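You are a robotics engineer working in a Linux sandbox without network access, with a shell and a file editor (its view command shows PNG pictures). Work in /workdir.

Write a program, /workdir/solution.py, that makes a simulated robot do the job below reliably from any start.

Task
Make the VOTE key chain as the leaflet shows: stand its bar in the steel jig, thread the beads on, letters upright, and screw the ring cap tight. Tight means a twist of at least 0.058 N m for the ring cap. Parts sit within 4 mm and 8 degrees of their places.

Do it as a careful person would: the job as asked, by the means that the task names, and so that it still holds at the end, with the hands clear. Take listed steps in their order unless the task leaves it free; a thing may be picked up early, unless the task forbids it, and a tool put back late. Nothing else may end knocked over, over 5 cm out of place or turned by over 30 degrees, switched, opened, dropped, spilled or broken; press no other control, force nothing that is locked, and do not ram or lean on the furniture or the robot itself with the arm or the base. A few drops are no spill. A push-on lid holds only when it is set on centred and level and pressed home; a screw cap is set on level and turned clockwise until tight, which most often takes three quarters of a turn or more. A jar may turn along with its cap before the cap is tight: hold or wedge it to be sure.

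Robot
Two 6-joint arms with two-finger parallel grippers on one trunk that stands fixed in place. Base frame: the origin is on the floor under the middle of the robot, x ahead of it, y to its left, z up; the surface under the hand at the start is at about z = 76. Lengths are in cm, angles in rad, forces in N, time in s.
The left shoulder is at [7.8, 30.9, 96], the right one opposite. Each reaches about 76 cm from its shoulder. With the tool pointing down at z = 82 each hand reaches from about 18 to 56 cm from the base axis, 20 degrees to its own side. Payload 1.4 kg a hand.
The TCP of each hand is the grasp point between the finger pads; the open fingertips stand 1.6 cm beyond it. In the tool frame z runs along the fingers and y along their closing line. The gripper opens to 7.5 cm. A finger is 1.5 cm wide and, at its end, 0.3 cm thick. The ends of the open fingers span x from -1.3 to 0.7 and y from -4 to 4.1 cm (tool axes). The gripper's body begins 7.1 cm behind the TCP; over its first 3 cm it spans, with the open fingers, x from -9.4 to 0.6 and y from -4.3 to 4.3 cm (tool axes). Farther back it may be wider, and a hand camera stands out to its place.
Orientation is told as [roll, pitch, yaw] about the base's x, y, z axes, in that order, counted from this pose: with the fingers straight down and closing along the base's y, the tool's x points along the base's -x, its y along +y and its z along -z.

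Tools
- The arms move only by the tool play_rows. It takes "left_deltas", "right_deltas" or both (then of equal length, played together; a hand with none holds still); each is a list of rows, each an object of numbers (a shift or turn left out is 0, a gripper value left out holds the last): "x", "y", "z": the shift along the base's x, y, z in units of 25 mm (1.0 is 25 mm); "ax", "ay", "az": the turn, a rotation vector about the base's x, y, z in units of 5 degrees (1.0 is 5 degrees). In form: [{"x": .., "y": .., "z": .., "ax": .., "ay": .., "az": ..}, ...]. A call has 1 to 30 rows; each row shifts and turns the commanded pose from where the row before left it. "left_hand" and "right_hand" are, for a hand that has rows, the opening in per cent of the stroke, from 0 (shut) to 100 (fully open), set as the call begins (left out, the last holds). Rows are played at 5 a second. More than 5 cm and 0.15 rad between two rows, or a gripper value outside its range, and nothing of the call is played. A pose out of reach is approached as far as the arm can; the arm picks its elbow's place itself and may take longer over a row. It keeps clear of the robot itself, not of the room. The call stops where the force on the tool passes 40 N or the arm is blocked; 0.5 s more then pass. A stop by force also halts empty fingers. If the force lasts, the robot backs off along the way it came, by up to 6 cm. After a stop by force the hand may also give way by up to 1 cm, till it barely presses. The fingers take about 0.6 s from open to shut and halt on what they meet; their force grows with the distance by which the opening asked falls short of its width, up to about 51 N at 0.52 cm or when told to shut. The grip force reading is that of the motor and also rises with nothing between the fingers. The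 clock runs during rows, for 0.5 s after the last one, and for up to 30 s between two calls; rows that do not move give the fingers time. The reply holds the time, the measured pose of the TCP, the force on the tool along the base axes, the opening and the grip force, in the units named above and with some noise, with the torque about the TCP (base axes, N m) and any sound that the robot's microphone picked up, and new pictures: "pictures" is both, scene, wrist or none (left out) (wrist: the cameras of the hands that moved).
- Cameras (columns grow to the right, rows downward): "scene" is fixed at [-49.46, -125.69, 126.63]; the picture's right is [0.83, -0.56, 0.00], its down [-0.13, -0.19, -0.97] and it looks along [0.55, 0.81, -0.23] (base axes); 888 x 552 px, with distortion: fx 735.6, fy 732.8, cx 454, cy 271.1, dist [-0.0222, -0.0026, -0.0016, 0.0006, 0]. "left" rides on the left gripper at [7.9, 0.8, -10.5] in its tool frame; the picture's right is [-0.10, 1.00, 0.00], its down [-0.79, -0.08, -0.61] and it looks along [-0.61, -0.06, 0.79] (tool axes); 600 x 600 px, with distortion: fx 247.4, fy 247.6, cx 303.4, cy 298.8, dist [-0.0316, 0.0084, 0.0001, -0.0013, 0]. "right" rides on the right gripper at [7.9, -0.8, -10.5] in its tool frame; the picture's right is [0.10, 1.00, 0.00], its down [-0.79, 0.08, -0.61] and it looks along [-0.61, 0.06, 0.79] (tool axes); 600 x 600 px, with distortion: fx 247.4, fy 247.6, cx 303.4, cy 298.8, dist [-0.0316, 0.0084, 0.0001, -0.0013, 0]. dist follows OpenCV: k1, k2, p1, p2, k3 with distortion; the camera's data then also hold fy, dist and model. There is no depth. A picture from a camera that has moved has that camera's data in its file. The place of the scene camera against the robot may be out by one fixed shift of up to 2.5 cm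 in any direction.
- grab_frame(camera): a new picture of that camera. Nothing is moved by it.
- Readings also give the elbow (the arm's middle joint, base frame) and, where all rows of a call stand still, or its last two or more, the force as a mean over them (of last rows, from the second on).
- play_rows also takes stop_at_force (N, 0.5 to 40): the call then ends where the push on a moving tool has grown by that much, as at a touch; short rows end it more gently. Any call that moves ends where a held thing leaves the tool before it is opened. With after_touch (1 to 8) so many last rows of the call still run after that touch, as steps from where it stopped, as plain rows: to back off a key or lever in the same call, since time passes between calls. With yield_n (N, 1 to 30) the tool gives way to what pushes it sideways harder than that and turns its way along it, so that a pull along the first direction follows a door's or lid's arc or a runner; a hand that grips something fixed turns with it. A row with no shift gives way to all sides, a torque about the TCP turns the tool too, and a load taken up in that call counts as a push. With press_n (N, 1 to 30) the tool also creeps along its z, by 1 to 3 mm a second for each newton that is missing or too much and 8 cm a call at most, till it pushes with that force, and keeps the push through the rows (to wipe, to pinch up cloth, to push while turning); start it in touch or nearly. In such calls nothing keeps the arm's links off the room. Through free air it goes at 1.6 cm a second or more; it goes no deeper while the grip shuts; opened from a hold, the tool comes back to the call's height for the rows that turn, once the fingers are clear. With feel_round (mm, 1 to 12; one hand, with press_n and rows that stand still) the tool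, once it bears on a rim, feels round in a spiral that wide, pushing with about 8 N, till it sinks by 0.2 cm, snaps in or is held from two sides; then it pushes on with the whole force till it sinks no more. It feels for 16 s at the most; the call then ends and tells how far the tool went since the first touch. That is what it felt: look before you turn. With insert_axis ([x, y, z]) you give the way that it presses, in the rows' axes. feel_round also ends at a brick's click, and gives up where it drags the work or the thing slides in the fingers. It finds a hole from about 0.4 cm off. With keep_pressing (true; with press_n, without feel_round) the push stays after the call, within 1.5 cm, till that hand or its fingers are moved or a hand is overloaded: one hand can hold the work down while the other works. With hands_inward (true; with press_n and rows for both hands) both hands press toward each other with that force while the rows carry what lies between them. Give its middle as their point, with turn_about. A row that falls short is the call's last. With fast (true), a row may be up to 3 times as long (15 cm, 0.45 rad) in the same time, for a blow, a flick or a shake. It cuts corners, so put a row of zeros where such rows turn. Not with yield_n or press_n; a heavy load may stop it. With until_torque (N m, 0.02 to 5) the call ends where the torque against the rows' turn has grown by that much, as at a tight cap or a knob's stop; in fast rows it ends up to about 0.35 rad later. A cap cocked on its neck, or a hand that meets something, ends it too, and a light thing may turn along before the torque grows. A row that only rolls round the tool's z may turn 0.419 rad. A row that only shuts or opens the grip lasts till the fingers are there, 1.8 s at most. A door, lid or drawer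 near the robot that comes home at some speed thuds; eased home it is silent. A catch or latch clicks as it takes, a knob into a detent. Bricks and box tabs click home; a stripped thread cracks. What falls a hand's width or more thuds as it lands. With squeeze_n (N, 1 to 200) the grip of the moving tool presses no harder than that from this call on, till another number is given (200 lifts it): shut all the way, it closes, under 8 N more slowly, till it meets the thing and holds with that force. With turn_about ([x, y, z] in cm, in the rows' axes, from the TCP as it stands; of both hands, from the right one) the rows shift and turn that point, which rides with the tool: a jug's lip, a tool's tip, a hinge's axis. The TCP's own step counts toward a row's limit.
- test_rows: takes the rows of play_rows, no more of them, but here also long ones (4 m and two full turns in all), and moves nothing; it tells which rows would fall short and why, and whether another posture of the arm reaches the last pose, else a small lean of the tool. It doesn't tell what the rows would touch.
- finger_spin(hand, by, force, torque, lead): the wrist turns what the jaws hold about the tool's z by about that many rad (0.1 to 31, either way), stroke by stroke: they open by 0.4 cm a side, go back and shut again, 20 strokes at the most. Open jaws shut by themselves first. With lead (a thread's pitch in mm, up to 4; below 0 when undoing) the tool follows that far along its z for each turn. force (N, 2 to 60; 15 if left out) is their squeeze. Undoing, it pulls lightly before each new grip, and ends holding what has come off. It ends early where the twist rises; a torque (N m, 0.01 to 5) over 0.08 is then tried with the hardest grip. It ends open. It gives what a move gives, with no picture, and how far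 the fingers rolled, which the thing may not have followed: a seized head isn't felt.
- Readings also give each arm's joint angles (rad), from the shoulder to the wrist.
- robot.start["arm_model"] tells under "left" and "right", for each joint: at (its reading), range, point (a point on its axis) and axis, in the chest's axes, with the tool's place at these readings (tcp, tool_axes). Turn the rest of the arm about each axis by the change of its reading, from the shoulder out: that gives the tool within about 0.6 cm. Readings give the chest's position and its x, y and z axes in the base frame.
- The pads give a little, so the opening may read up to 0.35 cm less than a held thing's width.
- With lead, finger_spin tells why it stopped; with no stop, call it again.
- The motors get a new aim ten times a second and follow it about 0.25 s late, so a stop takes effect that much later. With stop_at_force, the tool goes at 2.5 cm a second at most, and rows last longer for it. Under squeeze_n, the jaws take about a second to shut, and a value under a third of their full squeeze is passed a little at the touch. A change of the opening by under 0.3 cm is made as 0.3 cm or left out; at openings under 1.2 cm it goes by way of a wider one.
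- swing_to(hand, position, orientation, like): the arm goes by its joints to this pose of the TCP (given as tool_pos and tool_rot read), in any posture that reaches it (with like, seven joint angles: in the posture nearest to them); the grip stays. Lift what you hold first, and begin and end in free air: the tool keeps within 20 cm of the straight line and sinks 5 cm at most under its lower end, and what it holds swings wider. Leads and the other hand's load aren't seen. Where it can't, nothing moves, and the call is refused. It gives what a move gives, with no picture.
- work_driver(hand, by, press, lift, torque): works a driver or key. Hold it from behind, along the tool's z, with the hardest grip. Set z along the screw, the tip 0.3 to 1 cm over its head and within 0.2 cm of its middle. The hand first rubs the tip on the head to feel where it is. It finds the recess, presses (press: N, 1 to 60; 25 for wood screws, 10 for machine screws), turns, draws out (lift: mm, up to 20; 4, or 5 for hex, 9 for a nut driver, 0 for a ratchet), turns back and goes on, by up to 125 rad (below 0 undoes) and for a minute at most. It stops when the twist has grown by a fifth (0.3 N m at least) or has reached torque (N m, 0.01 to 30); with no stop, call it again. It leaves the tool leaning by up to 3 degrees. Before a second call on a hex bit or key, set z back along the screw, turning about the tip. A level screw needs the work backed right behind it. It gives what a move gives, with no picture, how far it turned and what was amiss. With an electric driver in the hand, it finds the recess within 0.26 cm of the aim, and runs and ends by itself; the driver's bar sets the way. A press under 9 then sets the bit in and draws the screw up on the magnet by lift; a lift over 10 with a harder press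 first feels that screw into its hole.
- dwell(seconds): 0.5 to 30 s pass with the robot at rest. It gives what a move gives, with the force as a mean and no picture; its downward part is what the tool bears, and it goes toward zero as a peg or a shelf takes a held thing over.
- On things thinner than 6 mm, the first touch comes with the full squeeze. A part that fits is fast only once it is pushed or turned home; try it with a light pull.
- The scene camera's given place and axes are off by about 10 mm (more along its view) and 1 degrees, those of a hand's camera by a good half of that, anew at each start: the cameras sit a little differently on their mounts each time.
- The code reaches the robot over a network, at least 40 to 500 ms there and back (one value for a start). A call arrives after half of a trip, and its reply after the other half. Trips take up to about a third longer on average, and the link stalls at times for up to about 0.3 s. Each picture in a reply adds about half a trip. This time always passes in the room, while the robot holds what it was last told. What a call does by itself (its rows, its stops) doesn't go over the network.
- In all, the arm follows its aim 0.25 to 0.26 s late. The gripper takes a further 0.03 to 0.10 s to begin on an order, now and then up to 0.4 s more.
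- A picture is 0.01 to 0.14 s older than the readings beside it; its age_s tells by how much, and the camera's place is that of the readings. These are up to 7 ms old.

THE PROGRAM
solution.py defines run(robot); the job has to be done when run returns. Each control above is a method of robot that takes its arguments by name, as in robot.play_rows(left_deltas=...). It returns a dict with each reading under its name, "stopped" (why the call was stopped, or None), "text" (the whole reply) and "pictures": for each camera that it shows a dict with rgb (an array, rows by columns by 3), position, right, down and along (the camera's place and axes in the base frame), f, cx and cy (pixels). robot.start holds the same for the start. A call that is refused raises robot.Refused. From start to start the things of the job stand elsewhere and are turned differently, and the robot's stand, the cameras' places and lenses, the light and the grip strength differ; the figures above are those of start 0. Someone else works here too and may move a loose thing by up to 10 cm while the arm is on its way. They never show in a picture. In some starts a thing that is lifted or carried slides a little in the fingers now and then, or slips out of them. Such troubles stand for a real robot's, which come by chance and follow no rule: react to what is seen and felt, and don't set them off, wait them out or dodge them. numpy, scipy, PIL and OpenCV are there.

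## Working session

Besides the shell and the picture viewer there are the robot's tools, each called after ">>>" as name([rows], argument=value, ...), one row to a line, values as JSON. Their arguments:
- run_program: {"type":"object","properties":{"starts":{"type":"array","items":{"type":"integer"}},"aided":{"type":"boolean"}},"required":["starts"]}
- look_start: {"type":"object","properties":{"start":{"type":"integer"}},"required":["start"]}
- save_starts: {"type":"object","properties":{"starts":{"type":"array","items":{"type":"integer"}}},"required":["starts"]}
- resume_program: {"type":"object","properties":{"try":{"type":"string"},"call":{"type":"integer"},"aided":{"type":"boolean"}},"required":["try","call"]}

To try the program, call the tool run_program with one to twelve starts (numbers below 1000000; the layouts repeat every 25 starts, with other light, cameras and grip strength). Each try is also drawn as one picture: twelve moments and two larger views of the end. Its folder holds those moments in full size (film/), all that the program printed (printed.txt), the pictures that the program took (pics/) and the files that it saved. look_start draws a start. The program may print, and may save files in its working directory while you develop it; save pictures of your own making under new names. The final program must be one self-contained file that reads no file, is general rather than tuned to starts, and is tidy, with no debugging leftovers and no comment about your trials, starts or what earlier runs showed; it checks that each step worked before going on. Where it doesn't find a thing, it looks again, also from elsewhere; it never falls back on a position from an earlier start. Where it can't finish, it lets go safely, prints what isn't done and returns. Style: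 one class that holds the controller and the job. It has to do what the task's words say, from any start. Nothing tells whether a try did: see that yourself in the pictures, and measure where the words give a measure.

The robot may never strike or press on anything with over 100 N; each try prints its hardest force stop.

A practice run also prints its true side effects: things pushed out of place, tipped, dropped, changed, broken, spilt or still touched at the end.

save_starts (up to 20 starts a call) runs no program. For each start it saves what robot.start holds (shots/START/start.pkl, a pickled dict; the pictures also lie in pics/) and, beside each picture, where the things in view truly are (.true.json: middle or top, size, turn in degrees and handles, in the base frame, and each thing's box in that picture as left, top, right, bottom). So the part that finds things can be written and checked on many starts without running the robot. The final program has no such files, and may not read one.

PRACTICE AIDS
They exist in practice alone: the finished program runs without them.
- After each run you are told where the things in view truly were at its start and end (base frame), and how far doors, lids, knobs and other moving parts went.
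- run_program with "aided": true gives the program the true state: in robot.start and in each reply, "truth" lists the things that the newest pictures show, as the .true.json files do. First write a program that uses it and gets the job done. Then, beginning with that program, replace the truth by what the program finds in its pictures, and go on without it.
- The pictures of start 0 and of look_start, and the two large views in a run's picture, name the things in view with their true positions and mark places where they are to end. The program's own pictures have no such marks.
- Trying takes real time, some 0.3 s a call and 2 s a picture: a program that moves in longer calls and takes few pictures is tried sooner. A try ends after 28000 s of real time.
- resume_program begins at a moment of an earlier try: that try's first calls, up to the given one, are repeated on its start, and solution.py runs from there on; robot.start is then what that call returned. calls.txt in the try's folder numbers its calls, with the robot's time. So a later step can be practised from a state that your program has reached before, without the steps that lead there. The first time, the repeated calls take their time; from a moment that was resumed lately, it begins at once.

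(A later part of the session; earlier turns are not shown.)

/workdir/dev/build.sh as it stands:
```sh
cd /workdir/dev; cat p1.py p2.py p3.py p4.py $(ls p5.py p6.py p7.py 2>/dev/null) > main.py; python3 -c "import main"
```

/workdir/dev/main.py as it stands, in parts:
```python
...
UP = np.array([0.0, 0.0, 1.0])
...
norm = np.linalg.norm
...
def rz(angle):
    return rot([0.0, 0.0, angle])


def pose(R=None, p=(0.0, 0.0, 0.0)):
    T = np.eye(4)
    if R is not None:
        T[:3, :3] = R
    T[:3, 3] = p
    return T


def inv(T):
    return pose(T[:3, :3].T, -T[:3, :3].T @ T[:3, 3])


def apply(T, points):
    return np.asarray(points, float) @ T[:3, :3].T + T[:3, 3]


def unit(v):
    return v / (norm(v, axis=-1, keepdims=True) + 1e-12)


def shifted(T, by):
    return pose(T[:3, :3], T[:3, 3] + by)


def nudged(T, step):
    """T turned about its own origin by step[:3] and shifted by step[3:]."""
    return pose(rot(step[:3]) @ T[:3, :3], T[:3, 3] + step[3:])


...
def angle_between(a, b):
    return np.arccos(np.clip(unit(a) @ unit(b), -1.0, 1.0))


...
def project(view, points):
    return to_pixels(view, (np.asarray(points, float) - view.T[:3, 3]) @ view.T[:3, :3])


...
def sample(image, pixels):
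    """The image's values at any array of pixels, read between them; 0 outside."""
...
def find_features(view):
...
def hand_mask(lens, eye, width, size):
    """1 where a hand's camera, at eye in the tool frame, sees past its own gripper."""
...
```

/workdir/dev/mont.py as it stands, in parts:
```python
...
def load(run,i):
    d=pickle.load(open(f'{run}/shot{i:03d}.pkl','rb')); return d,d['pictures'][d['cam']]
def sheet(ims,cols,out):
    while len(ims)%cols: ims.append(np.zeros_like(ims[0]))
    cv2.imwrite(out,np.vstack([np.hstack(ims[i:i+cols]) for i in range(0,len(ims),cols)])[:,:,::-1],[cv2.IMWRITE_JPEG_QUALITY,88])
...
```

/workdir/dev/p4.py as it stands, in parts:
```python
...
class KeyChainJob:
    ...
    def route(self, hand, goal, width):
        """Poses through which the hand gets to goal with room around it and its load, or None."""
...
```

>>> run_program(starts=[2,6,7,8,10,13,14,17], aided=true)

```text
start 2: the program ran to its end; ended at 93 s after 50 calls; force stops 0; side effects: none; picture: runs/007_start2/film.png
truly, at the start (base frame, cm): beading jig middle [48.2, -18.1, 77.1], turned -167.0 degrees; key chain bar middle [53.6, -8.8, 83.2], turned -90.0 degrees; round bead middle [56.9, -8.7, 76.7], turned -166.0 degrees; gold e bead middle [50.9, -1.2, 77.6], turned 47.0 degrees; red t bead middle [44.5, 8.9, 76.8], turned 103.0 degrees; silver o bead middle [53.6, 10.8, 77.6], turned -76.0 degrees; blue v bead middle [44.6, 3.8, 76.8], turned -70.0 degrees; round bead middle [53.5, -5.3, 77.5], turned 105.0 degrees; ring cap middle [48.8, -11.4, 77.1], turned -51.0 degrees; stir stick middle [53.4, 53.2, 76.1], turned -94.0 degrees; stir stick middle [56.6, 54.0, 76.1], turned -89.0 degrees; stir stick middle [59.8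, 53.2, 76.1], turned -92.0 degrees; bead board middle [51.0, 1.0, 77.0], turned -90.0 degrees; key chain leaflet middle [66.0, -10.0, 90.5], turned -90.0 degrees; stir stick middle [63.0, 54.0, 76.1], turned -87.0 degrees
truly, at the end (base frame, cm): beading jig middle [48.2, -18.1, 77.1], turned -167.0 degrees; key chain bar middle [53.6, -8.8, 83.2], turned -90.0 degrees; round bead middle [56.9, -8.7, 76.7], turned -166.0 degrees; gold e bead middle [50.9, -1.2, 77.6], turned 47.0 degrees; red t bead middle [44.5, 8.9, 76.8], turned 103.0 degrees; silver o bead middle [53.6, 10.8, 77.6], turned -76.0 degrees; blue v bead middle [44.6, 3.8, 76.8], turned -70.0 degrees; round bead middle [53.5, -5.3, 77.5], turned 105.0 degrees; ring cap middle [48.8, -11.4, 77.1], turned -51.0 degrees; key chain leaflet middle [66.0, -10.0, 90.5], turned -90.0 degrees; bead board middle [51.0, 1.0, 77.0], turned -90.0 degrees; kitchen scale tare button middle [70.9, 21.5, 77.9], slid to -0.0 (shut 0.0, open 0.2); letter mould left edge middle [79.3, 6.6, 76.5], turned to 0.0 degrees (shut 0.0, open 80.0); kitchen scale middle [79.5, 27.0, 76.9], turned -90.0 degrees; mixing cup middle [75.0, 45.0, 80.3], turned -90.0 degrees; stir stick middle [59.8, 53.2, 76.1], turned -92.0 degrees
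truly, parts that move: kitchen scale tare button slides from 0 (shut) to 2 (open) mm: -0 at the start, -0 to -0 on the way, -0 at the end; charm mould right edge turns from 0 (shut) to 80 (open) degrees: -0 at the start, -0 to -0 on the way, -0 at the end; letter mould left edge turns from 0 (shut) to 80 (open) degrees: 0 at the start, 0 to 0 on the way, 0 at the end; letter mould right edge turns from 0 (shut) to 80 (open) degrees: 0 at the start, 0 to 0 on the way, 0 at the end

start 6: the program crashed; ended at 70 s after 47 calls; force stops 0; side effects: none; picture: runs/007_start6/film.png
truly, at the start (base frame, cm): beading jig middle [38.9, -29.1, 77.1], turned -101.0 degrees; key chain bar middle [43.6, -13.8, 83.2], turned -90.0 degrees; round bead middle [43.4, -4.7, 77.5], turned -79.0 degrees; gold e bead middle [48.0, -7.9, 76.8], turned 0.0 degrees; red t bead middle [38.4, 5.8, 77.6], turned -85.0 degrees; silver o bead middle [34.6, -6.3, 76.8], turned -128.0 degrees; blue v bead middle [34.2, -1.1, 76.8], turned -110.0 degrees; round bead middle [46.0, -18.0, 76.7], turned -47.0 degrees; ring cap middle [45.4, 0.3, 77.2], turned 54.0 degrees; key chain leaflet middle [56.0, -15.0, 90.5], turned -90.0 degrees; bead board middle [41.0, -4.0, 77.0], turned -90.0 degrees; kitchen scale tare button middle [60.9, 16.5, 77.9], slid to -0.0 (shut 0.0, open 0.2); charm mould middle [69.5, -28.0, 76.4], turned -90.0 degrees
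truly, at the end (base frame, cm): beading jig middle [38.9, -29.1, 77.1], turned -101.0 degrees; key chain bar middle [43.6, -13.8, 83.2], turned -90.0 degrees; round bead middle [43.4, -4.7, 77.5], turned -79.0 degrees; gold e bead middle [48.0, -7.9, 76.8], turned 0.0 degrees; red t bead middle [38.4, 5.8, 77.6], turned -85.0 degrees; silver o bead middle [34.6, -6.3, 76.8], turned -128.0 degrees; blue v bead middle [34.2, -1.1, 76.8], turned -110.0 degrees; round bead middle [46.0, -18.0, 76.7], turned -47.0 degrees; ring cap middle [45.4, 0.3, 77.2], turned 54.0 degrees; key chain leaflet middle [56.0, -15.0, 90.5], turned -90.0 degrees; charm mould right edge middle [69.5, -34.3, 76.2], turned to -0.0 degrees (shut 0.0, open 80.0); charm mould middle [69.5, -28.0, 76.4], turned -90.0 degrees; bead board middle [41.0, -4.0, 77.0], turned -90.0 degrees; coaster mould middle [65.0, -53.5, 76.8], turned -90.0 degrees; white resin blank middle [72.3, -31.8, 76.5], turned -90.0 degrees; block mould middle [73.0, -43.5, 77.3], turned -86.0 degrees
truly, parts that move: kitchen scale tare button slides from 0 (shut) to 2 (open) mm: -0 at the start, -0 to -0 on the way, -0 at the end; charm mould left edge turns from 0 (shut) to 80 (open) degrees: 0 at the start, 0 to 0 on the way, 0 at the end; charm mould right edge turns from 0 (shut) to 80 (open) degrees: -0 at the start, -0 to -0 on the way, -0 at the end; letter mould left edge turns from 0 (shut) to 80 (open) degrees: 0 at the start, 0 to 0 on the way, 0 at the end; letter mould right edge turns from 0 (shut) to 80 (open) degrees: 0 at the start, 0 to 0 on the way, 0 at the end
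Traceback (most recent call last):
  File "solution.py", line 25, in run
    j.inspect(P('key chain bar')+[0,0,3],2,slope=rad(20))
    ~~~~~~~~~^^^^^^^^^^^^^^^^^^^^^^^^^^^^^^^^^^^^^^^^^^^^
  File "/workdir/dev/main.py", line 636, in inspect
    self.travel(hand, T)
    ~~~~~~~~~~~^^^^^^^^^
  File "/workdir/dev/main.py", line 565, in travel
    raise RuntimeError("no free way for the %s hand" % hand)
RuntimeError: no free way for the right hand

start 7: the program ran to its end; ended at 103 s after 51 calls; force stops 0; side effects: none; picture: runs/007_start7/film.png
truly, at the start (base frame, cm): beading jig middle [41.6, -7.6, 77.1], turned -79.0 degrees; key chain bar middle [43.6, 1.2, 83.2], turned -90.0 degrees; round bead middle [34.6, 13.7, 76.7], turned 117.0 degrees; gold e bead middle [37.4, 17.3, 77.6], turned -105.0 degrees; red t bead middle [49.4, 21.8, 76.8], turned -105.0 degrees; silver o bead middle [42.6, 17.9, 77.6], turned -78.0 degrees; blue v bead middle [42.6, 24.3, 77.3], turned -47.0 degrees; round bead middle [38.4, 8.0, 77.5], turned -90.0 degrees; ring cap middle [38.4, 1.2, 78.9], turned -90.0 degrees; bead board middle [41.0, 11.0, 77.0], turned -90.0 degrees; key chain leaflet middle [54.4, -3.0, 90.5], turned -90.0 degrees; silver key clip middle [40.5, -71.1, 76.2], turned -90.0 degrees; kitchen scale tare button middle [60.9, 31.5, 77.9], slid to -0.0 (shut 0.0, open 0.2); brass key clip middle [39.5, -75.6, 76.2], turned -90.0 degrees; art brush middle [59.5, -59.0, 76.5], turned -88.0 degrees; coaster mould middle [65.0, -38.5, 76.8], turned -90.0 degrees
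truly, at the end (base frame, cm): beading jig middle [41.6, -7.6, 77.1], turned -79.0 degrees; key chain bar middle [43.6, 1.2, 83.2], turned -90.0 degrees; round bead middle [34.6, 13.7, 76.7], turned 117.0 degrees; gold e bead middle [37.4, 17.3, 77.6], turned -105.0 degrees; red t bead middle [49.4, 21.8, 76.8], turned -105.0 degrees; silver o bead middle [42.6, 17.9, 77.6], turned -78.0 degrees; blue v bead middle [42.6, 24.3, 77.3], turned -47.0 degrees; round bead middle [38.4, 8.0, 77.5], turned -90.0 degrees; ring cap middle [38.4, 1.2, 78.9], turned -90.0 degrees; key chain leaflet middle [54.4, -3.0, 90.5], turned -90.0 degrees; bead board middle [41.0, 11.0, 77.0], turned -90.0 degrees; resin l letter middle [66.9, 2.6, 76.6], turned -90.0 degrees; letter mould right edge middle [69.4, 3.2, 76.5], turned to 0.0 degrees (shut 0.0, open 80.0); charm mould left edge middle [69.5, -6.8, 76.2], turned to 0.0 degrees (shut 0.0, open 80.0); letter mould middle [69.5, 10.0, 76.5], turned -90.0 degrees; letter mould left edge middle [69.3, 16.6, 76.5], turned to 0.0 degrees (shut 0.0, open 80.0)
truly, parts that move: kitchen scale tare button slides from 0 (shut) to 2 (open) mm: -0 at the start, -0 to -0 on the way, -0 at the end; charm mould right edge turns from 0 (shut) to 80 (open) degrees: -0 at the start, -0 to -0 on the way, -0 at the end; letter mould left edge turns from 0 (shut) to 80 (open) degrees: 0 at the start, 0 to 0 on the way, 0 at the end; letter mould right edge turns from 0 (shut) to 80 (open) degrees: 0 at the start, 0 to 0 on the way, 0 at the end; charm mould left edge turns from 0 (shut) to 80 (open) degrees: 0 at the start, 0 to 0 on the way, 0 at the end

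start 8: the program ran to its end; ended at 70 s after 49 calls; force stops 0; side effects: none; picture: runs/007_start8/film.png
truly, at the start (base frame, cm): beading jig middle [45.4, -7.4, 77.1], turned 2.0 degrees; key chain bar middle [48.6, 1.2, 83.2], turned -90.0 degrees; round bead middle [37.4, 18.2, 76.8], turned 131.0 degrees; gold e bead middle [46.1, 6.0, 77.6], turned 170.0 degrees; red t bead middle [49.8, 24.8, 76.8], turned 66.0 degrees; silver o bead middle [53.7, 19.4, 76.8], turned -92.0 degrees; blue v bead middle [40.1, 14.7, 77.3], turned 144.0 degrees; round bead middle [37.0, 8.0, 76.7], turned -140.0 degrees; ring cap middle [47.9, 16.0, 77.3], turned -59.0 degrees; bead board middle [46.0, 11.0, 77.0], turned -90.0 degrees; key chain leaflet middle [60.1, -7.0, 90.5], turned -91.0 degrees; kitchen scale tare button middle [65.9, 31.5, 77.9], slid to -0.0 (shut 0.0, open 0.2)
truly, at the end (base frame, cm): beading jig middle [45.4, -7.4, 77.1], turned 2.0 degrees; key chain bar middle [48.6, 1.2, 83.2], turned -90.0 degrees; round bead middle [37.4, 18.2, 76.8], turned 131.0 degrees; gold e bead middle [46.1, 6.0, 77.6], turned 170.0 degrees; red t bead middle [49.8, 24.8, 76.8], turned 66.0 degrees; silver o bead middle [53.7, 19.4, 76.8], turned -92.0 degrees; blue v bead middle [40.1, 14.7, 77.3], turned 144.0 degrees; round bead middle [37.0, 8.0, 76.7], turned -140.0 degrees; ring cap middle [47.9, 16.0, 77.3], turned -59.0 degrees; bead board middle [46.0, 11.0, 77.0], turned -90.0 degrees; key chain leaflet middle [60.1, -7.0, 90.5], turned -91.0 degrees; kitchen scale tare button middle [65.9, 31.5, 77.9], slid to -0.0 (shut 0.0, open 0.2); resin l letter middle [71.9, 2.6, 76.6], turned -90.0 degrees; letter mould right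 edge middle [74.4, 3.2, 76.5], turned to 0.0 degrees (shut 0.0, open 80.0); letter mould left edge middle [74.3, 16.6, 76.5], turned to 0.0 degrees (shut 0.0, open 80.0); letter mould middle [74.5, 10.0, 76.5], turned -90.0 degrees
truly, parts that move: kitchen scale tare button slides from 0 (shut) to 2 (open) mm: -0 at the start, -0 to -0 on the way, -0 at the end; letter mould left edge turns from 0 (shut) to 80 (open) degrees: 0 at the start, 0 to 0 on the way, 0 at the end; letter mould right edge turns from 0 (shut) to 80 (open) degrees: 0 at the start, 0 to 0 on the way, 0 at the end; charm mould left edge turns from 0 (shut) to 80 (open) degrees: 0 at the start, 0 to 0 on the way, 0 at the end; charm mould right edge turns from 0 (shut) to 80 (open) degrees: -0 at the start, -0 to -0 on the way, -0 at the end

start 10: the program ran to its end; ended at 73 s after 49 calls; force stops 0; side effects: none; picture: runs/007_start10/film.png
truly, at the start (base frame, cm): beading jig middle [46.9, -15.1, 77.1], turned 139.0 degrees; key chain bar middle [48.6, 1.2, 83.2], turned -90.0 degrees; round bead middle [43.5, 6.8, 77.5], turned 67.0 degrees; gold e bead middle [50.1, 11.6, 77.6], turned 168.0 degrees; red t bead middle [39.2, 14.1, 76.8], turned 26.0 degrees; silver o bead middle [46.4, 25.0, 76.8], turned 84.0 degrees; blue v bead middle [58.9, 25.8, 76.8], turned 152.0 degrees; round bead middle [43.0, 10.5, 77.5], turned -102.0 degrees; ring cap middle [44.2, -2.4, 76.7], turned 99.0 degrees; stir stick middle [48.4, 63.2, 76.1], turned -94.0 degrees; bead board middle [46.0, 11.0, 77.0], turned -90.0 degrees; key chain leaflet middle [61.0, 0.0, 90.5], turned -90.0 degrees; stir stick middle [51.6, 64.0, 76.1], turned -89.0 degrees; stir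 stick middle [54.8, 63.2, 76.1], turned -92.0 degrees; stir stick middle [58.0, 64.0, 76.1], turned -87.0 degrees
truly, at the end (base frame, cm): beading jig middle [46.9, -15.1, 77.1], turned 139.0 degrees; key chain bar middle [48.6, 1.2, 83.2], turned -90.0 degrees; round bead middle [43.5, 6.8, 77.5], turned 67.0 degrees; gold e bead middle [50.1, 11.6, 77.6], turned 168.0 degrees; red t bead middle [39.2, 14.1, 76.8], turned 26.0 degrees; silver o bead middle [46.4, 25.0, 76.8], turned 84.0 degrees; blue v bead middle [58.9, 25.8, 76.8], turned 152.0 degrees; round bead middle [43.0, 10.5, 77.5], turned -102.0 degrees; ring cap middle [44.2, -2.4, 76.7], turned 99.0 degrees; key chain leaflet middle [61.0, 0.0, 90.5], turned -90.0 degrees; bead board middle [46.0, 11.0, 77.0], turned -90.0 degrees; letter mould right edge middle [74.4, 3.2, 76.5], turned to 0.0 degrees (shut 0.0, open 80.0); letter mould middle [74.5, 10.0, 76.5], turned -90.0 degrees; letter mould left edge middle [74.3, 16.6, 76.5], turned to 0.0 degrees (shut 0.0, open 80.0); charm mould middle [74.5, -13.0, 76.4], turned -90.0 degrees; round flag charm middle [77.2, -8.8, 76.5], turned -90.0 degrees
truly, parts that move: kitchen scale tare button slides from 0 (shut) to 2 (open) mm: -0 at the start, -0 to -0 on the way, -0 at the end; charm mould right edge turns from 0 (shut) to 80 (open) degrees: -0 at the start, -0 to -0 on the way, -0 at the end; letter mould left edge turns from 0 (shut) to 80 (open) degrees: 0 at the start, 0 to 0 on the way, 0 at the end; letter mould right edge turns from 0 (shut) to 80 (open) degrees: 0 at the start, 0 to 0 on the way, 0 at the end

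start 13: the program ran to its end; ended at 76 s after 49 calls; force stops 0; side effects: none; picture: runs/007_start13/film.png
truly, at the start (base frame, cm): beading jig middle [46.9, -8.8, 77.1], turned 106.0 degrees; key chain bar middle [48.6, 6.2, 83.2], turned -90.0 degrees; round bead middle [40.1, 29.9, 76.7], turned 147.0 degrees; gold e bead middle [39.6, 2.2, 76.8], turned 39.0 degrees; red t bead middle [39.6, 20.7, 76.8], turned -6.0 degrees; silver o bead middle [52.1, 29.7, 76.8], turned -145.0 degrees; blue v bead middle [43.3, 22.6, 77.6], turned -127.0 degrees; round bead middle [46.8, 24.4, 77.5], turned 169.0 degrees; ring cap middle [50.9, 12.7, 77.0], turned -60.0 degrees; bead board middle [46.0, 16.0, 77.0], turned -90.0 degrees; key chain leaflet middle [61.0, 5.0, 90.5], turned -90.0 degrees; kitchen scale tare button middle [65.9, 36.5, 77.9], slid to -0.0 (shut 0.0, open 0.2)
truly, at the end (base frame, cm): beading jig middle [46.9, -8.8, 77.1], turned 106.0 degrees; key chain bar middle [48.6, 6.2, 83.2], turned -90.0 degrees; round bead middle [40.1, 29.9, 76.7], turned 147.0 degrees; gold e bead middle [39.6, 2.2, 76.8], turned 39.0 degrees; red t bead middle [39.6, 20.7, 76.8], turned -6.0 degrees; silver o bead middle [52.1, 29.7, 76.8], turned -145.0 degrees; blue v bead middle [43.3, 22.6, 77.6], turned -127.0 degrees; round bead middle [46.8, 24.4, 77.5], turned 169.0 degrees; ring cap middle [50.9, 12.7, 77.0], turned -60.0 degrees; key chain leaflet middle [61.0, 5.0, 90.5], turned -90.0 degrees; bead board middle [46.0, 16.0, 77.0], turned -90.0 degrees; kitchen scale tare button middle [65.9, 36.5, 77.9], slid to -0.0 (shut 0.0, open 0.2); letter mould right edge middle [74.4, 8.2, 76.5], turned to 0.0 degrees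 (shut 0.0, open 80.0); letter mould middle [74.5, 15.0, 76.5], turned -90.0 degrees; charm mould left edge middle [74.5, -1.8, 76.2], turned to 0.0 degrees (shut 0.0, open 80.0); letter mould left edge middle [74.3, 21.6, 76.5], turned to 0.0 degrees (shut 0.0, open 80.0)
truly, parts that move: kitchen scale tare button slides from 0 (shut) to 2 (open) mm: -0 at the start, -0 to -0 on the way, -0 at the end; letter mould left edge turns from 0 (shut) to 80 (open) degrees: 0 at the start, 0 to 0 on the way, 0 at the end; charm mould right edge turns from 0 (shut) to 80 (open) degrees: -0 at the start, -0 to -0 on the way, -0 at the end; letter mould right edge turns from 0 (shut) to 80 (open) degrees: 0 at the start, 0 to 0 on the way, 0 at the end; charm mould left edge turns from 0 (shut) to 80 (open) degrees: 0 at the start, 0 to 0 on the way, 0 at the end

start 14: the program ran to its end; ended at 90 s after 49 calls; force stops 0; side effects: none; picture: runs/007_start14/film.png
truly, at the start (base frame, cm): beading jig middle [45.4, -9.5, 77.1], turned 39.0 degrees; key chain bar middle [46.9, 6.6, 83.2], turned -90.0 degrees; round bead middle [51.7, 6.8, 76.7], turned -6.0 degrees; gold e bead middle [51.7, 14.5, 76.8], turned 143.0 degrees; red t bead middle [41.4, 28.8, 77.6], turned 73.0 degrees; silver o bead middle [46.8, 26.2, 77.6], turned -76.0 degrees; blue v bead middle [44.4, 17.9, 77.6], turned -36.0 degrees; round bead middle [40.1, 2.0, 76.7], turned 164.0 degrees; ring cap middle [38.3, 14.0, 77.0], turned -98.0 degrees; bead board middle [44.2, 16.4, 77.0], turned -90.0 degrees; key chain leaflet middle [61.0, 5.0, 90.5], turned -90.0 degrees; kitchen scale tare button middle [65.9, 36.5, 77.9], slid to -0.0 (shut 0.0, open 0.2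)
truly, at the end (base frame, cm): beading jig middle [45.4, -9.5, 77.1], turned 39.0 degrees; key chain bar middle [46.9, 6.6, 83.2], turned -90.0 degrees; round bead middle [51.7, 6.8, 76.7], turned -6.0 degrees; gold e bead middle [51.7, 14.5, 76.8], turned 143.0 degrees; red t bead middle [41.4, 28.8, 77.6], turned 73.0 degrees; silver o bead middle [46.8, 26.2, 77.6], turned -76.0 degrees; blue v bead middle [44.4, 17.9, 77.6], turned -36.0 degrees; round bead middle [40.1, 2.0, 76.7], turned 164.0 degrees; ring cap middle [38.3, 14.0, 77.0], turned -98.0 degrees; key chain leaflet middle [61.0, 5.0, 90.5], turned -90.0 degrees; bead board middle [44.2, 16.4, 77.0], turned -90.0 degrees; kitchen scale tare button middle [65.9, 36.5, 77.9], slid to -0.0 (shut 0.0, open 0.2); letter mould left edge middle [74.3, 21.6, 76.5], turned to 0.0 degrees (shut 0.0, open 80.0); letter mould right edge middle [74.4, 8.2, 76.5], turned to 0.0 degrees (shut 0.0, open 80.0); kitchen scale middle [74.5, 42.0, 76.9], turned -90.0 degrees; letter mould middle [74.5, 15.0, 76.5], turned -90.0 degrees
truly, parts that move: kitchen scale tare button slides from 0 (shut) to 2 (open) mm: -0 at the start, -0 to -0 on the way, -0 at the end; letter mould left edge turns from 0 (shut) to 80 (open) degrees: 0 at the start, 0 to 0 on the way, 0 at the end; charm mould right edge turns from 0 (shut) to 80 (open) degrees: -0 at the start, -0 to -0 on the way, -0 at the end; letter mould right edge turns from 0 (shut) to 80 (open) degrees: 0 at the start, 0 to 0 on the way, 0 at the end

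start 17: the program ran to its end; ended at 86 s after 50 calls; force stops 0; side effects: none; picture: runs/007_start17/film.png
truly, at the start (base frame, cm): beading jig middle [53.1, -19.7, 77.1], turned -2.0 degrees; key chain bar middle [52.8, -5.1, 83.2], turned -87.0 degrees; round bead middle [56.8, 14.7, 76.7], turned -2.0 degrees; gold e bead middle [52.4, 1.7, 77.6], turned -99.0 degrees; red t bead middle [46.6, 14.2, 77.6], turned -82.0 degrees; silver o bead middle [56.4, 19.1, 76.8], turned -125.0 degrees; blue v bead middle [47.1, 10.5, 77.6], turned 141.0 degrees; round bead middle [41.8, 1.8, 76.7], turned -54.0 degrees; ring cap middle [48.3, -7.3, 77.3], turned 89.0 degrees; bead board middle [49.7, 4.6, 77.0], turned -87.0 degrees; key chain leaflet middle [66.0, -5.0, 90.5], turned -90.0 degrees; stir stick middle [53.4, 58.2, 76.1], turned -94.0 degrees; stir stick middle [56.6, 59.0, 76.1], turned -89.0 degrees; stir stick middle [59.8, 58.2, 76.1], turned -92.0 degrees
truly, at the end (base frame, cm): beading jig middle [53.1, -19.7, 77.1], turned -2.0 degrees; key chain bar middle [52.8, -5.1, 83.2], turned -87.0 degrees; round bead middle [56.8, 14.7, 76.7], turned -2.0 degrees; gold e bead middle [52.4, 1.7, 77.6], turned -99.0 degrees; red t bead middle [46.6, 14.2, 77.6], turned -82.0 degrees; silver o bead middle [56.4, 19.1, 76.8], turned -125.0 degrees; blue v bead middle [47.1, 10.5, 77.6], turned 141.0 degrees; round bead middle [41.8, 1.8, 76.7], turned -54.0 degrees; ring cap middle [48.3, -7.3, 77.3], turned 89.0 degrees; key chain leaflet middle [66.0, -5.0, 90.5], turned -90.0 degrees; bead board middle [49.7, 4.6, 77.0], turned -87.0 degrees; kitchen scale tare button middle [70.9, 26.5, 77.9], slid to -0.0 (shut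 0.0, open 0.2); letter mould left edge middle [79.3, 11.6, 76.5], turned to 0.0 degrees (shut 0.0, open 80.0); kitchen scale middle [79.5, 32.0, 76.9], turned -90.0 degrees; mixing cup middle [75.0, 50.0, 80.3], turned -90.0 degrees; stir stick middle [53.4, 58.2, 76.1], turned -94.0 degrees
truly, parts that move: kitchen scale tare button slides from 0 (shut) to 2 (open) mm: -0 at the start, -0 to -0 on the way, -0 at the end; charm mould right edge turns from 0 (shut) to 80 (open) degrees: -0 at the start, -0 to -0 on the way, -0 at the end; letter mould left edge turns from 0 (shut) to 80 (open) degrees: 0 at the start, 0 to 0 on the way, 0 at the end; letter mould right edge turns from 0 (shut) to 80 (open) degrees: 0 at the start, 0 to 0 on the way, 0 at the end
```

```bash
cd /workdir; ls -l --time-style=full-iso runs/007*/survey.pkl runs/007*/solution.py | awk '{print $5,$7,$9}'
```

```text
1482 18:12:55.345628749 runs/007_start10/solution.py
30257179 18:14:23.924101889 runs/007_start10/survey.pkl
1482 18:13:15.446112366 runs/007_start13/solution.py
30256436 18:14:46.424102838 runs/007_start13/survey.pkl
1482 18:12:54.990180935 runs/007_start14/solution.py
30256355 18:14:35.592102381 runs/007_start14/survey.pkl
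1482 18:13:17.798628759 runs/007_start17/solution.py
30257166 18:14:57.876103321 runs/007_start17/survey.pkl
1482 18:13:18.705718438 runs/007_start2/solution.py
30256252 18:14:54.024103158 runs/007_start2/survey.pkl
1482 18:12:54.081339825 runs/007_start6/solution.py
1482 18:13:19.395112641 runs/007_start7/solution.py
30257787 18:15:06.764103696 runs/007_start7/survey.pkl
1482 18:12:55.141665244 runs/007_start8/solution.py
30256595 18:14:22.436101826 runs/007_start8/survey.pkl
```

```bash
cd /workdir
cat > dev/p2.py <<'E'

# ---------------------------------------------------------------- the parts
# A bead's frame lies in its middle with z up its hole, the bar's and the cap's under their feet with the ring in
# the xz plane, and the board's and the jig's in the middle of their tops with x along them.

CUBE, BALL, BALL_HALF, BORE = 0.8, 0.87, 0.7, 0.27
BOARD, JIG, SOCKET = (25.0, 10.0, 0.8), (8.0, 6.0, 2.2), 0.7
FOOT, BAR_LENGTH, SHAFT = (1.2, 1.2, 2.4), 12.8, 0.2
BARREL, BARREL_LENGTH, RING, RING_HEIGHT, WIRE = 0.65, 1.4, 1.38, 2.8, 0.12
# Boxes (middle, size) that cover each kind of part.
SOLIDS = {"cube": [((0, 0, 0), (1.64, 1.64, 1.64))], "round": [((0, 0, 0), (1.6, 1.6, 1.5))],
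          "jig": [((0, 0, -JIG[2] / 2), JIG)],
          "bar": [((0, 0, FOOT[2] / 2), FOOT), ((0, 0, BAR_LENGTH / 2), (0.5, 0.5, BAR_LENGTH))],
          "cap": [((0, 0, 0.7), (1.3, 1.3, 1.4)), ((0, 0, RING_HEIGHT), (3.0, 0.25, 3.0))]}
# The letters' outlines, anticlockwise, and whether they are lighter (1) or darker (-1) than their beads.
OVAL = np.array([(np.cos(a), np.sin(a)) for a in np.arange(12) * np.pi / 6])
LETTERS = {
    "T": (1, [[(-.12, -.5), (.12, -.5), (.12, .3), (.45, .3), (.45, .5), (-.45, .5), (-.45, .3), (-.12, .3)]]),
    "V": (1, [[(-.12, -.5), (.12, -.5), (.5, .5), (.27, .5), (0, -.22), (-.27, .5), (-.5, .5)]]),
    "E": (-1, [[(-.36, -.5), (.36, -.5), (.36, -.3), (-.14, -.3), (-.14, -.1), (.3, -.1), (.3, .1), (-.14, .1),
                (-.14, .3), (.36, .3), (.36, .5), (-.36, .5)]]),
    "O": (-1, [OVAL * 0.54, OVAL[::-1] * 0.32])}


def kind_of(name):
    return "cube" if name in LETTERS else name.split()[-1]


def corners_of(name):
    signs = np.array(list(itertools.product((-0.5, 0.5), (-0.5, 0.5), np.linspace(-0.5, 0.5, 5))))
    return np.vstack([signs * size + centre for centre, size in SOLIDS[kind_of(name)]])


# A model is a function of the eye's place in the part's frame. It gives the edges seen from there, as rows of
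# point, direction, weight of "lighter on its left" and weight of "an edge either way".

def edge(a, b, gap, light=0.0, plain=1.0):
    a, b = np.asarray(a, float), np.asarray(b, float)
    count = max(1, round(norm(b - a) / gap))
    along = (np.arange(count)[:, None] + 0.5) / count
    return np.hstack([a + along * (b - a), np.tile(np.r_[(b - a) / count, light, plain], (count, 1))])


def outline(points, gap, light=0.0, plain=1.0):
    return np.vstack([edge(a, b, gap, light, plain) for a, b in zip(points, np.roll(points, -1, axis=0))])


def circle(centre, axis, radius, count, light=0.0, plain=1.0):
    """A circle, anticlockwise as seen from where axis points."""
    axis = unit(np.asarray(axis, float))
    u = unit(np.cross(axis, [0.31, 0.83, 0.47]))
    v = np.cross(axis, u)
    angles = np.arange(count)[:, None] * 2 * np.pi / count
    spokes, ways = np.cos(angles) * u + np.sin(angles) * v, np.cos(angles) * v - np.sin(angles) * u
    return np.hstack([centre + radius * spokes, ways * radius * 2 * np.pi / count, np.tile([light, plain], (count, 1))])


def box_edges(eye, centre, size, gap, light=0.0, inner=0.4, rounding=0.0):
    """A box's outline, and with less weight the edges between two faces in view."""
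    half, centre, rows = np.array(size) / 2, np.array(centre, float), []
    for k, (i, j) in enumerate(((1, 2), (2, 0), (0, 1))):
        for si, sj in itertools.product((-1, 1), repeat=2):
            seen = int(si * (eye[i] - centre[i]) > half[i]) + int(sj * (eye[j] - centre[j]) > half[j])
            if seen:
                middle, way = centre.copy(), np.eye(3)[k] * (half[k] - rounding)
                middle[[i, j]] += si * (half[i] - 0.3 * rounding), sj * (half[j] - 0.3 * rounding)
                way *= np.sign(np.cross(way, centre - middle) @ (eye - middle))
                rows.append(edge(middle - way, middle + way, gap, *((light, 1 - abs(light)) if seen == 1 else (0, inner))))
    return rows


def rod_edges(eye, low, high, radius, gap):
    """The two sides of a round rod on the z axis."""
    side = radius * unit(np.cross(UP, eye))
    return [edge(s * side + low * UP, s * side + high * UP, gap) for s in (-1, 1)]


@functools.cache
def cube_faces(letter):
    """Each face's normal and the edges of what is on it."""
    light, loops = LETTERS[letter]
    faces = [(s * UP, circle(s * (CUBE - 0.04) * UP, s * UP, BORE, 10, -1.5, 0.0)) for s in (-1, 1)]
    for k in range(4):
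        R = rz(k * np.pi / 2)
        strokes = [outline(np.c_[np.full(len(loop), CUBE), loop] @ R.T, 0.2, light, 0.0) for loop in loops]
        faces.append((R[:, 0], np.vstack(strokes)))
    return faces


def cube_model(letter, eye):
    faces = [rows for normal, rows in cube_faces(letter) if normal @ unit(eye - CUBE * normal) > 0.2]
    return np.vstack(faces + box_edges(eye, (0, 0, 0), [2 * CUBE] * 3, 0.28, rounding=0.1))


def round_model(eye):
    rim = circle(np.zeros(3), eye, BALL, 32)
    rows = [rim[np.abs(rim[:, 2]) < BALL_HALF]]
    for s in (-1, 1):
        flat = circle(s * BALL_HALF * UP, s * UP, np.sqrt(BALL ** 2 - BALL_HALF ** 2), 16)
        rows.append(flat[(flat[:, :2] @ eye[:2] + flat[:, 2] * eye[2]) * np.sign(s * eye[2]) < 0])
        if s * unit(eye)[2] > 0.25:
            rows.append(circle(s * (BALL_HALF - 0.05) * UP, s * UP, BORE, 12, -2.0, 0.0))
    return np.vstack(rows)


def cap_model(eye):
    wire = circle(RING_HEIGHT * UP, (0, 1, 0), RING, 28)
    wire = wire[wire[:, 2] > BARREL_LENGTH + 0.1]
    rows = rod_edges(eye, 0.05, BARREL_LENGTH - 0.05, BARREL, 0.25)
    for s in (-1, 1):
        side = wire.copy()
        side[:, :3] += s * WIRE * unit(np.cross(wire[:, 3:6], eye - wire[:, :3]))
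        side[:, 7] = 0.7
        rows.append(side)
    for z, outward in ((0.0, -1), (BARREL_LENGTH, 1)):
        rim = circle(z * UP, UP, BARREL - 0.03, 16)
        rows.append(rim if outward * (eye[2] - z) > 0 else rim[rim[:, :2] @ eye[:2] > 0])
    if unit(eye)[2] < -0.25:
        rows.append(circle(np.zeros(3), -UP, 0.25, 8, -1.0, 0.0))
    return np.vstack(rows)


def bar_model(hidden, eye, covered=FOOT[2]):
    """The bar with its foot hidden up to that height, and its shaft up to covered."""
    rows = rod_edges(eye, covered + 0.2, BAR_LENGTH - 0.15, SHAFT, 0.4)
    tip = circle((BAR_LENGTH - SHAFT) * UP, eye - BAR_LENGTH * UP, SHAFT, 12, 0.0, 2.0)
    rows.append(tip[tip[:, 2] > BAR_LENGTH - SHAFT])
    if hidden < FOOT[2]:
        size = (FOOT[0], FOOT[1], FOOT[2] - hidden)
        rows += box_edges(eye, (0, 0, (hidden + FOOT[2]) / 2), size, 0.2, -0.9, 0.1, 0.04)
    return np.vstack(rows)


def jig_model(eye, empty=True):
    rows = box_edges(eye, (0, 0, -JIG[2] / 2), JIG, 0.5, inner=1.0, rounding=0.12)
    rows = [part for part in rows if part[:, 2].max() > -0.2]
    square = SOCKET * np.array([(1, 1, 0), (-1, 1, 0), (-1, -1, 0), (1, -1, 0)])
    return np.vstack(rows + [outline(square, 0.25, -1.5, 0.5)] * empty)


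def board_model(eye):
    return np.vstack(box_edges(eye, (0, 0, -BOARD[2] / 2), BOARD, 0.6, inner=0.6, rounding=0.1))


def model_of(name):
    if name in LETTERS:
        return functools.partial(cube_model, name)
    return {"round": round_model, "cap": cap_model, "jig": jig_model, "bar": functools.partial(bar_model, 0.0)}[kind_of(name)]


# ---------------------------------------------------------------- fitting models to pictures

def close_up(view, centre, reach, blur, masked=True):
    """A view's surroundings of centre, squarely seen, as a field of edge directions blurred by blur."""
    eye = view.T[:3, 3]
    far = norm(centre - eye)
    pixel = far / view.lens[0][0, 0]
    step = max(blur / 1.5, pixel / 1.6)
    z = unit(centre - eye)
    x = unit(np.cross(view.T[:3, 1], z))
    y = np.cross(z, x)
    grid = np.arange(-int(reach / step), int(reach / step) + 1) * step
    pixels = project(view, centre + grid[None, :, None] * x + grid[:, None, None] * y).astype(np.float32)
    source = view.rgb if step < 1.2 * pixel else cv2.GaussianBlur(view.rgb, (0, 0), 0.5 * step / pixel)
    image = cv2.remap(source, pixels, None, cv2.INTER_CUBIC).astype(np.float32)
    clear = cv2.remap(view.clear if masked else np.ones_like(view.clear), pixels, None, cv2.INTER_NEAREST)
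    clear = cv2.erode(clear, np.ones((3, 3), np.uint8))
    if clear.mean() < 0.15:
        return None
    soft = max(0.45 * blur, 0.45 * pixel)
    image = cv2.GaussianBlur(image / (image[clear > 0].mean() + 10), (0, 0), soft / step)
    gx, gy = (cv2.Sobel(image, cv2.CV_32F, *d, scale=np.hypot(soft, pixel) * 2.5 / 8 / step) for d in ((1, 0), (0, 1)))
    xx, yy, xy = (cv2.transform(a * b, np.full((1, 3), 1 / 3)) for a, b in ((gx, gx), (gy, gy), (gx, gy)))
    strength = np.sqrt(xx + yy) + 1e-6
    lx, ly = (cv2.transform(g, np.array([[0.3, 0.5, 0.2]])) for g in (gx, gy))
    plain, signed = clear / (strength * (strength + 0.15)), clear / (np.hypot(lx, ly) + 0.2)
    field = cv2.merge([(xx - yy) * plain, 2 * xy * plain, lx * signed, ly * signed])
    if blur > pixel:
        field = cv2.GaussianBlur(field, (0, 0), 0.6 * blur / step)
    return Record(field=field, clear=clear, eye=eye, axes=np.array([x, y, z]), focal=far / step,
                  middle=(len(grid) - 1) / 2, weight=1 / (far + 5))


def agreement(model, patches, T, Rs, ps):
    """How well the model agrees with the close-ups, from about -1 to 1, at each of many poses near T."""
    total, mass = np.zeros(len(ps)), 1e-9
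    for patch in patches:
        rows = model(apply(inv(T), patch.eye))
        local = (apply(T, rows[:, :3]) - patch.eye) @ patch.axes.T
        way = rows[:, 3:6] @ (patch.axes @ T[:3, :3]).T
        flat = way[:, :2] - way[:, 2:] * local[:, :2] / local[:, 2:]
        length = norm(flat, axis=1) + 1e-9
        nx, ny = flat[:, 1] / length, -flat[:, 0] / length
        mix = np.c_[rows[:, 7] * (nx * nx - ny * ny), rows[:, 7] * 2 * nx * ny, rows[:, 6] * nx, rows[:, 6] * ny]
        spots = np.float32(rows[:, :3]) @ np.float32(patch.axes @ Rs).transpose(0, 2, 1)
        spots += np.float32((ps - patch.eye) @ patch.axes.T)[:, None]
        pixels = spots[..., :2] * (np.float32(patch.focal) / spots[..., 2:]) + np.float32(patch.middle)
        values = cv2.remap(patch.field, pixels, None, cv2.INTER_LINEAR)
        total += patch.weight * (values.reshape(len(ps), -1) @ np.float32(mix * length[:, None]).ravel())
        seen = sample(patch.clear, local[:, :2] * patch.focal / local[:, 2:] + patch.middle)
        mass += patch.weight * (length * (np.abs(rows[:, 6]) + rows[:, 7])) @ (0.15 + 0.85 * seen)
    return total / mass


def climb(model, patches, T, pivot, spread, rounds=6, count=64):
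    """Searches near T, turning about the model's point pivot; spread is 6 x 6, its columns the likely steps."""
    random, cover = np.random.default_rng(0), spread @ spread.T
    weights = np.log(count / 4 + 0.5) - np.log(np.arange(1, count // 4 + 1))
    weights /= weights.sum()
    for _ in range(rounds):
        steps = random.standard_normal((count // 2, 6)) @ np.linalg.cholesky(cover + 1e-10 * np.eye(6)).T
        steps = np.vstack([steps, -steps])
        Rs = Rotation.from_rotvec(steps[:, :3]).as_matrix() @ T[:3, :3]
        ps = apply(T, pivot) + steps[:, 3:] - Rs @ pivot
        best = steps[np.argsort(-agreement(model, patches, T, Rs, ps))[:count // 4]]
        cover = 0.35 * cover + 0.65 * (best.T * weights) @ best
        T = nudged(T @ pose(p=pivot), weights @ best) @ pose(p=-pivot)
    return T, agreement(model, patches, T, T[None, :3, :3], T[None, :3, 3])[0]


def close_ups(views, centre, reach, blur, masked=True):
    return [patch for view in views if (patch := close_up(view, centre, reach, blur, masked))]


def fit(model, views, T, blurs=(0.2, 0.1, 0.05), free=(1, 1, 1, 1, 1, 1), masked=True):
    """The model's pose near T and its agreement there. free scales the search's three turns and three shifts."""
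    points = model(apply(inv(T), views[0].T[:3, 3]))[:, :3]
    pivot = (points.min(0) + points.max(0)) / 2
    size, score = norm(points - pivot, axis=1).max(), -1.0
    free = np.diag(free) if np.ndim(free) == 1 else free
    for blur in blurs:
        patches = close_ups(views, apply(T, pivot), 1.15 * size + 4 * blur + 0.3, blur, masked)
        spread = np.diag(np.repeat([0.9 * blur / size, 0.8 * blur], 3)) @ free
        T, score = climb(model, patches, T, pivot, spread, 9 if blur == blurs[-1] else 6)
    return T, score


def best_of(model, views, centre, turns, shifts, blur, keep, pivot=(0, 0, 0), reach=3.0):
    """The few best poses that have one of these rotations and the pivot at one of these shifts from centre."""
    patches, found = close_ups(views, centre, reach, blur), []
    for R in turns:
        T = pose(R, centre - R @ pivot)
        scores = agreement(model, patches, T, np.broadcast_to(R, (len(shifts), 3, 3)), T[:3, 3] + shifts)
        found.append((scores.max(), shifted(T, shifts[scores.argmax()])))
    return [T for _, T in sorted(found, key=lambda pair: -pair[0])[:keep]]


def grid_of(reach, step, heights=(0.0,)):
    line = np.arange(-reach, reach + 1e-6, step)
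    return np.array(list(itertools.product(line, line, heights)))


def views_of(views, centre, count, reach=1.0):
    """The nearest views that show centre unhidden, from sides as different as there are."""
    ring = centre + reach * np.vstack([np.zeros(3), np.eye(3)[:2], -np.eye(3)[:2]])
    options = [view for view in views if sample(view.clear, project(view, ring)).mean() > 0.7]
    chosen = []
    while options and len(chosen) < count:
        def cost(view):
            sight = view.T[:3, 3] - centre
            apart = min([angle_between(sight, other.T[:3, 3] - centre) for other in chosen] + [0.5])
            return np.log(norm(sight)) - apart + 2 * max(0.0, 0.45 - unit(sight)[2])
        chosen.append(options.pop(int(np.argmin([cost(view) for view in options]))))
    return chosen


def plan_view(views, low, high, height, step, share=0.5):
    """The plane at this height from above (rows along x), white balanced, and the place of each of its pixels."""
    xs, ys = np.arange(low[0], high[0], step), np.arange(low[1], high[1], step)
    places = np.stack(np.broadcast_arrays(xs[:, None], ys[None, :], height), axis=-1)
    layers, merits = [], []
    for view in views:
        pixels = project(view, places).astype(np.float32)
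        sight = view.T[:3, 3] - places
        far = norm(sight, axis=-1)
        merit = cv2.remap(view.clear, pixels, None, cv2.INTER_NEAREST) * (sight[..., 2] / far) ** 3 / far ** 2
        layers.append(cv2.remap(view.rgb, pixels, None, cv2.INTER_LINEAR) / white_of(view))
        merits.append(np.float32(merit))
    merits = np.array(merits)
    merits = np.where(merits >= share * merits.max(0), merits, 0) + 1e-12
    return sum(layer * merit[..., None] for layer, merit in zip(layers, merits)) / merits.sum(0)[..., None], places


def white_of(view):
    """The colour that the bench and the leaflet have in a view."""
    colours = view.rgb[::6, ::6][view.clear[::6, ::6] > 0].astype(np.float32)
    light = colours.min(1)
    return np.median(colours[light >= np.percentile(light, 70)], axis=0)

E
bash dev/build.sh; cat > dev/off.py <<'E'
import os; os.environ['OMP_NUM_THREADS']='1'
import sys,pickle,time; sys.path.insert(0,'/workdir/dev')
from main import *; from mont import sheet
cv2.setNumThreads(1)
STARTS=(2,7,8,10,13,14,17)
def survey(s,feat=False):
    d=pickle.load(open(f'/workdir/runs/007_start{s}/survey.pkl','rb')); V=[Record(**v) for v in d['views']]
    for v in V:
        v.clear=hand_mask(v.lens,nudged(v.mount,d['errors'][v.hand][8:]),v.width,(600,600))
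        if feat: v.features=find_features(v)
    return V,d
def truth(d,n): return [t for t in d['truth'] if t['name']==n]
def draw(v,model,T,half,n=200,c=None):
    c=T[:3,3] if c is None else c
    d=unit(c-v.T[:3,3]); r=unit(np.cross(d,UP)); dn=np.cross(d,r); g=np.linspace(-half,half,n)
    im=cv2.remap(v.rgb,project(v,c+g[None,:,None]*r+g[:,None,None]*dn).astype(np.float32),None,cv2.INTER_CUBIC)
    if model:
        rows=model(apply(inv(T),v.T[:3,3])); L=(apply(T,rows[:,:3])-v.T[:3,3])@np.array([r,dn,d]).T
        uv=(L[:,:2]/L[:,2:]*norm(c-v.T[:3,3])+half)/(2*half)*(n-1)
        for p in uv:
            if abs(p).max()<3000: cv2.circle(im,tuple(np.int32(p*16)),12,(0,255,0),-1,cv2.LINE_AA,4)
    return im
E
python3 - <<'E'
import sys; sys.path.insert(0,'/workdir/dev')
from off import *
ims=[]
for s in (2,8,10,13):
    V,d=survey(s)
    for vs,h in ((V[:14],76.8),(V,77.3)):
        t=time.time(); im,P=plan_view(vs,(28,-38),(64,38),h,0.1); 
        ims.append(np.uint8(np.clip(im*210,0,255))[::-1,::-1])
print(time.time()-t)
sheet(ims,2,'tmp/a.jpg')
E
```

```text
0.554337739944458
```

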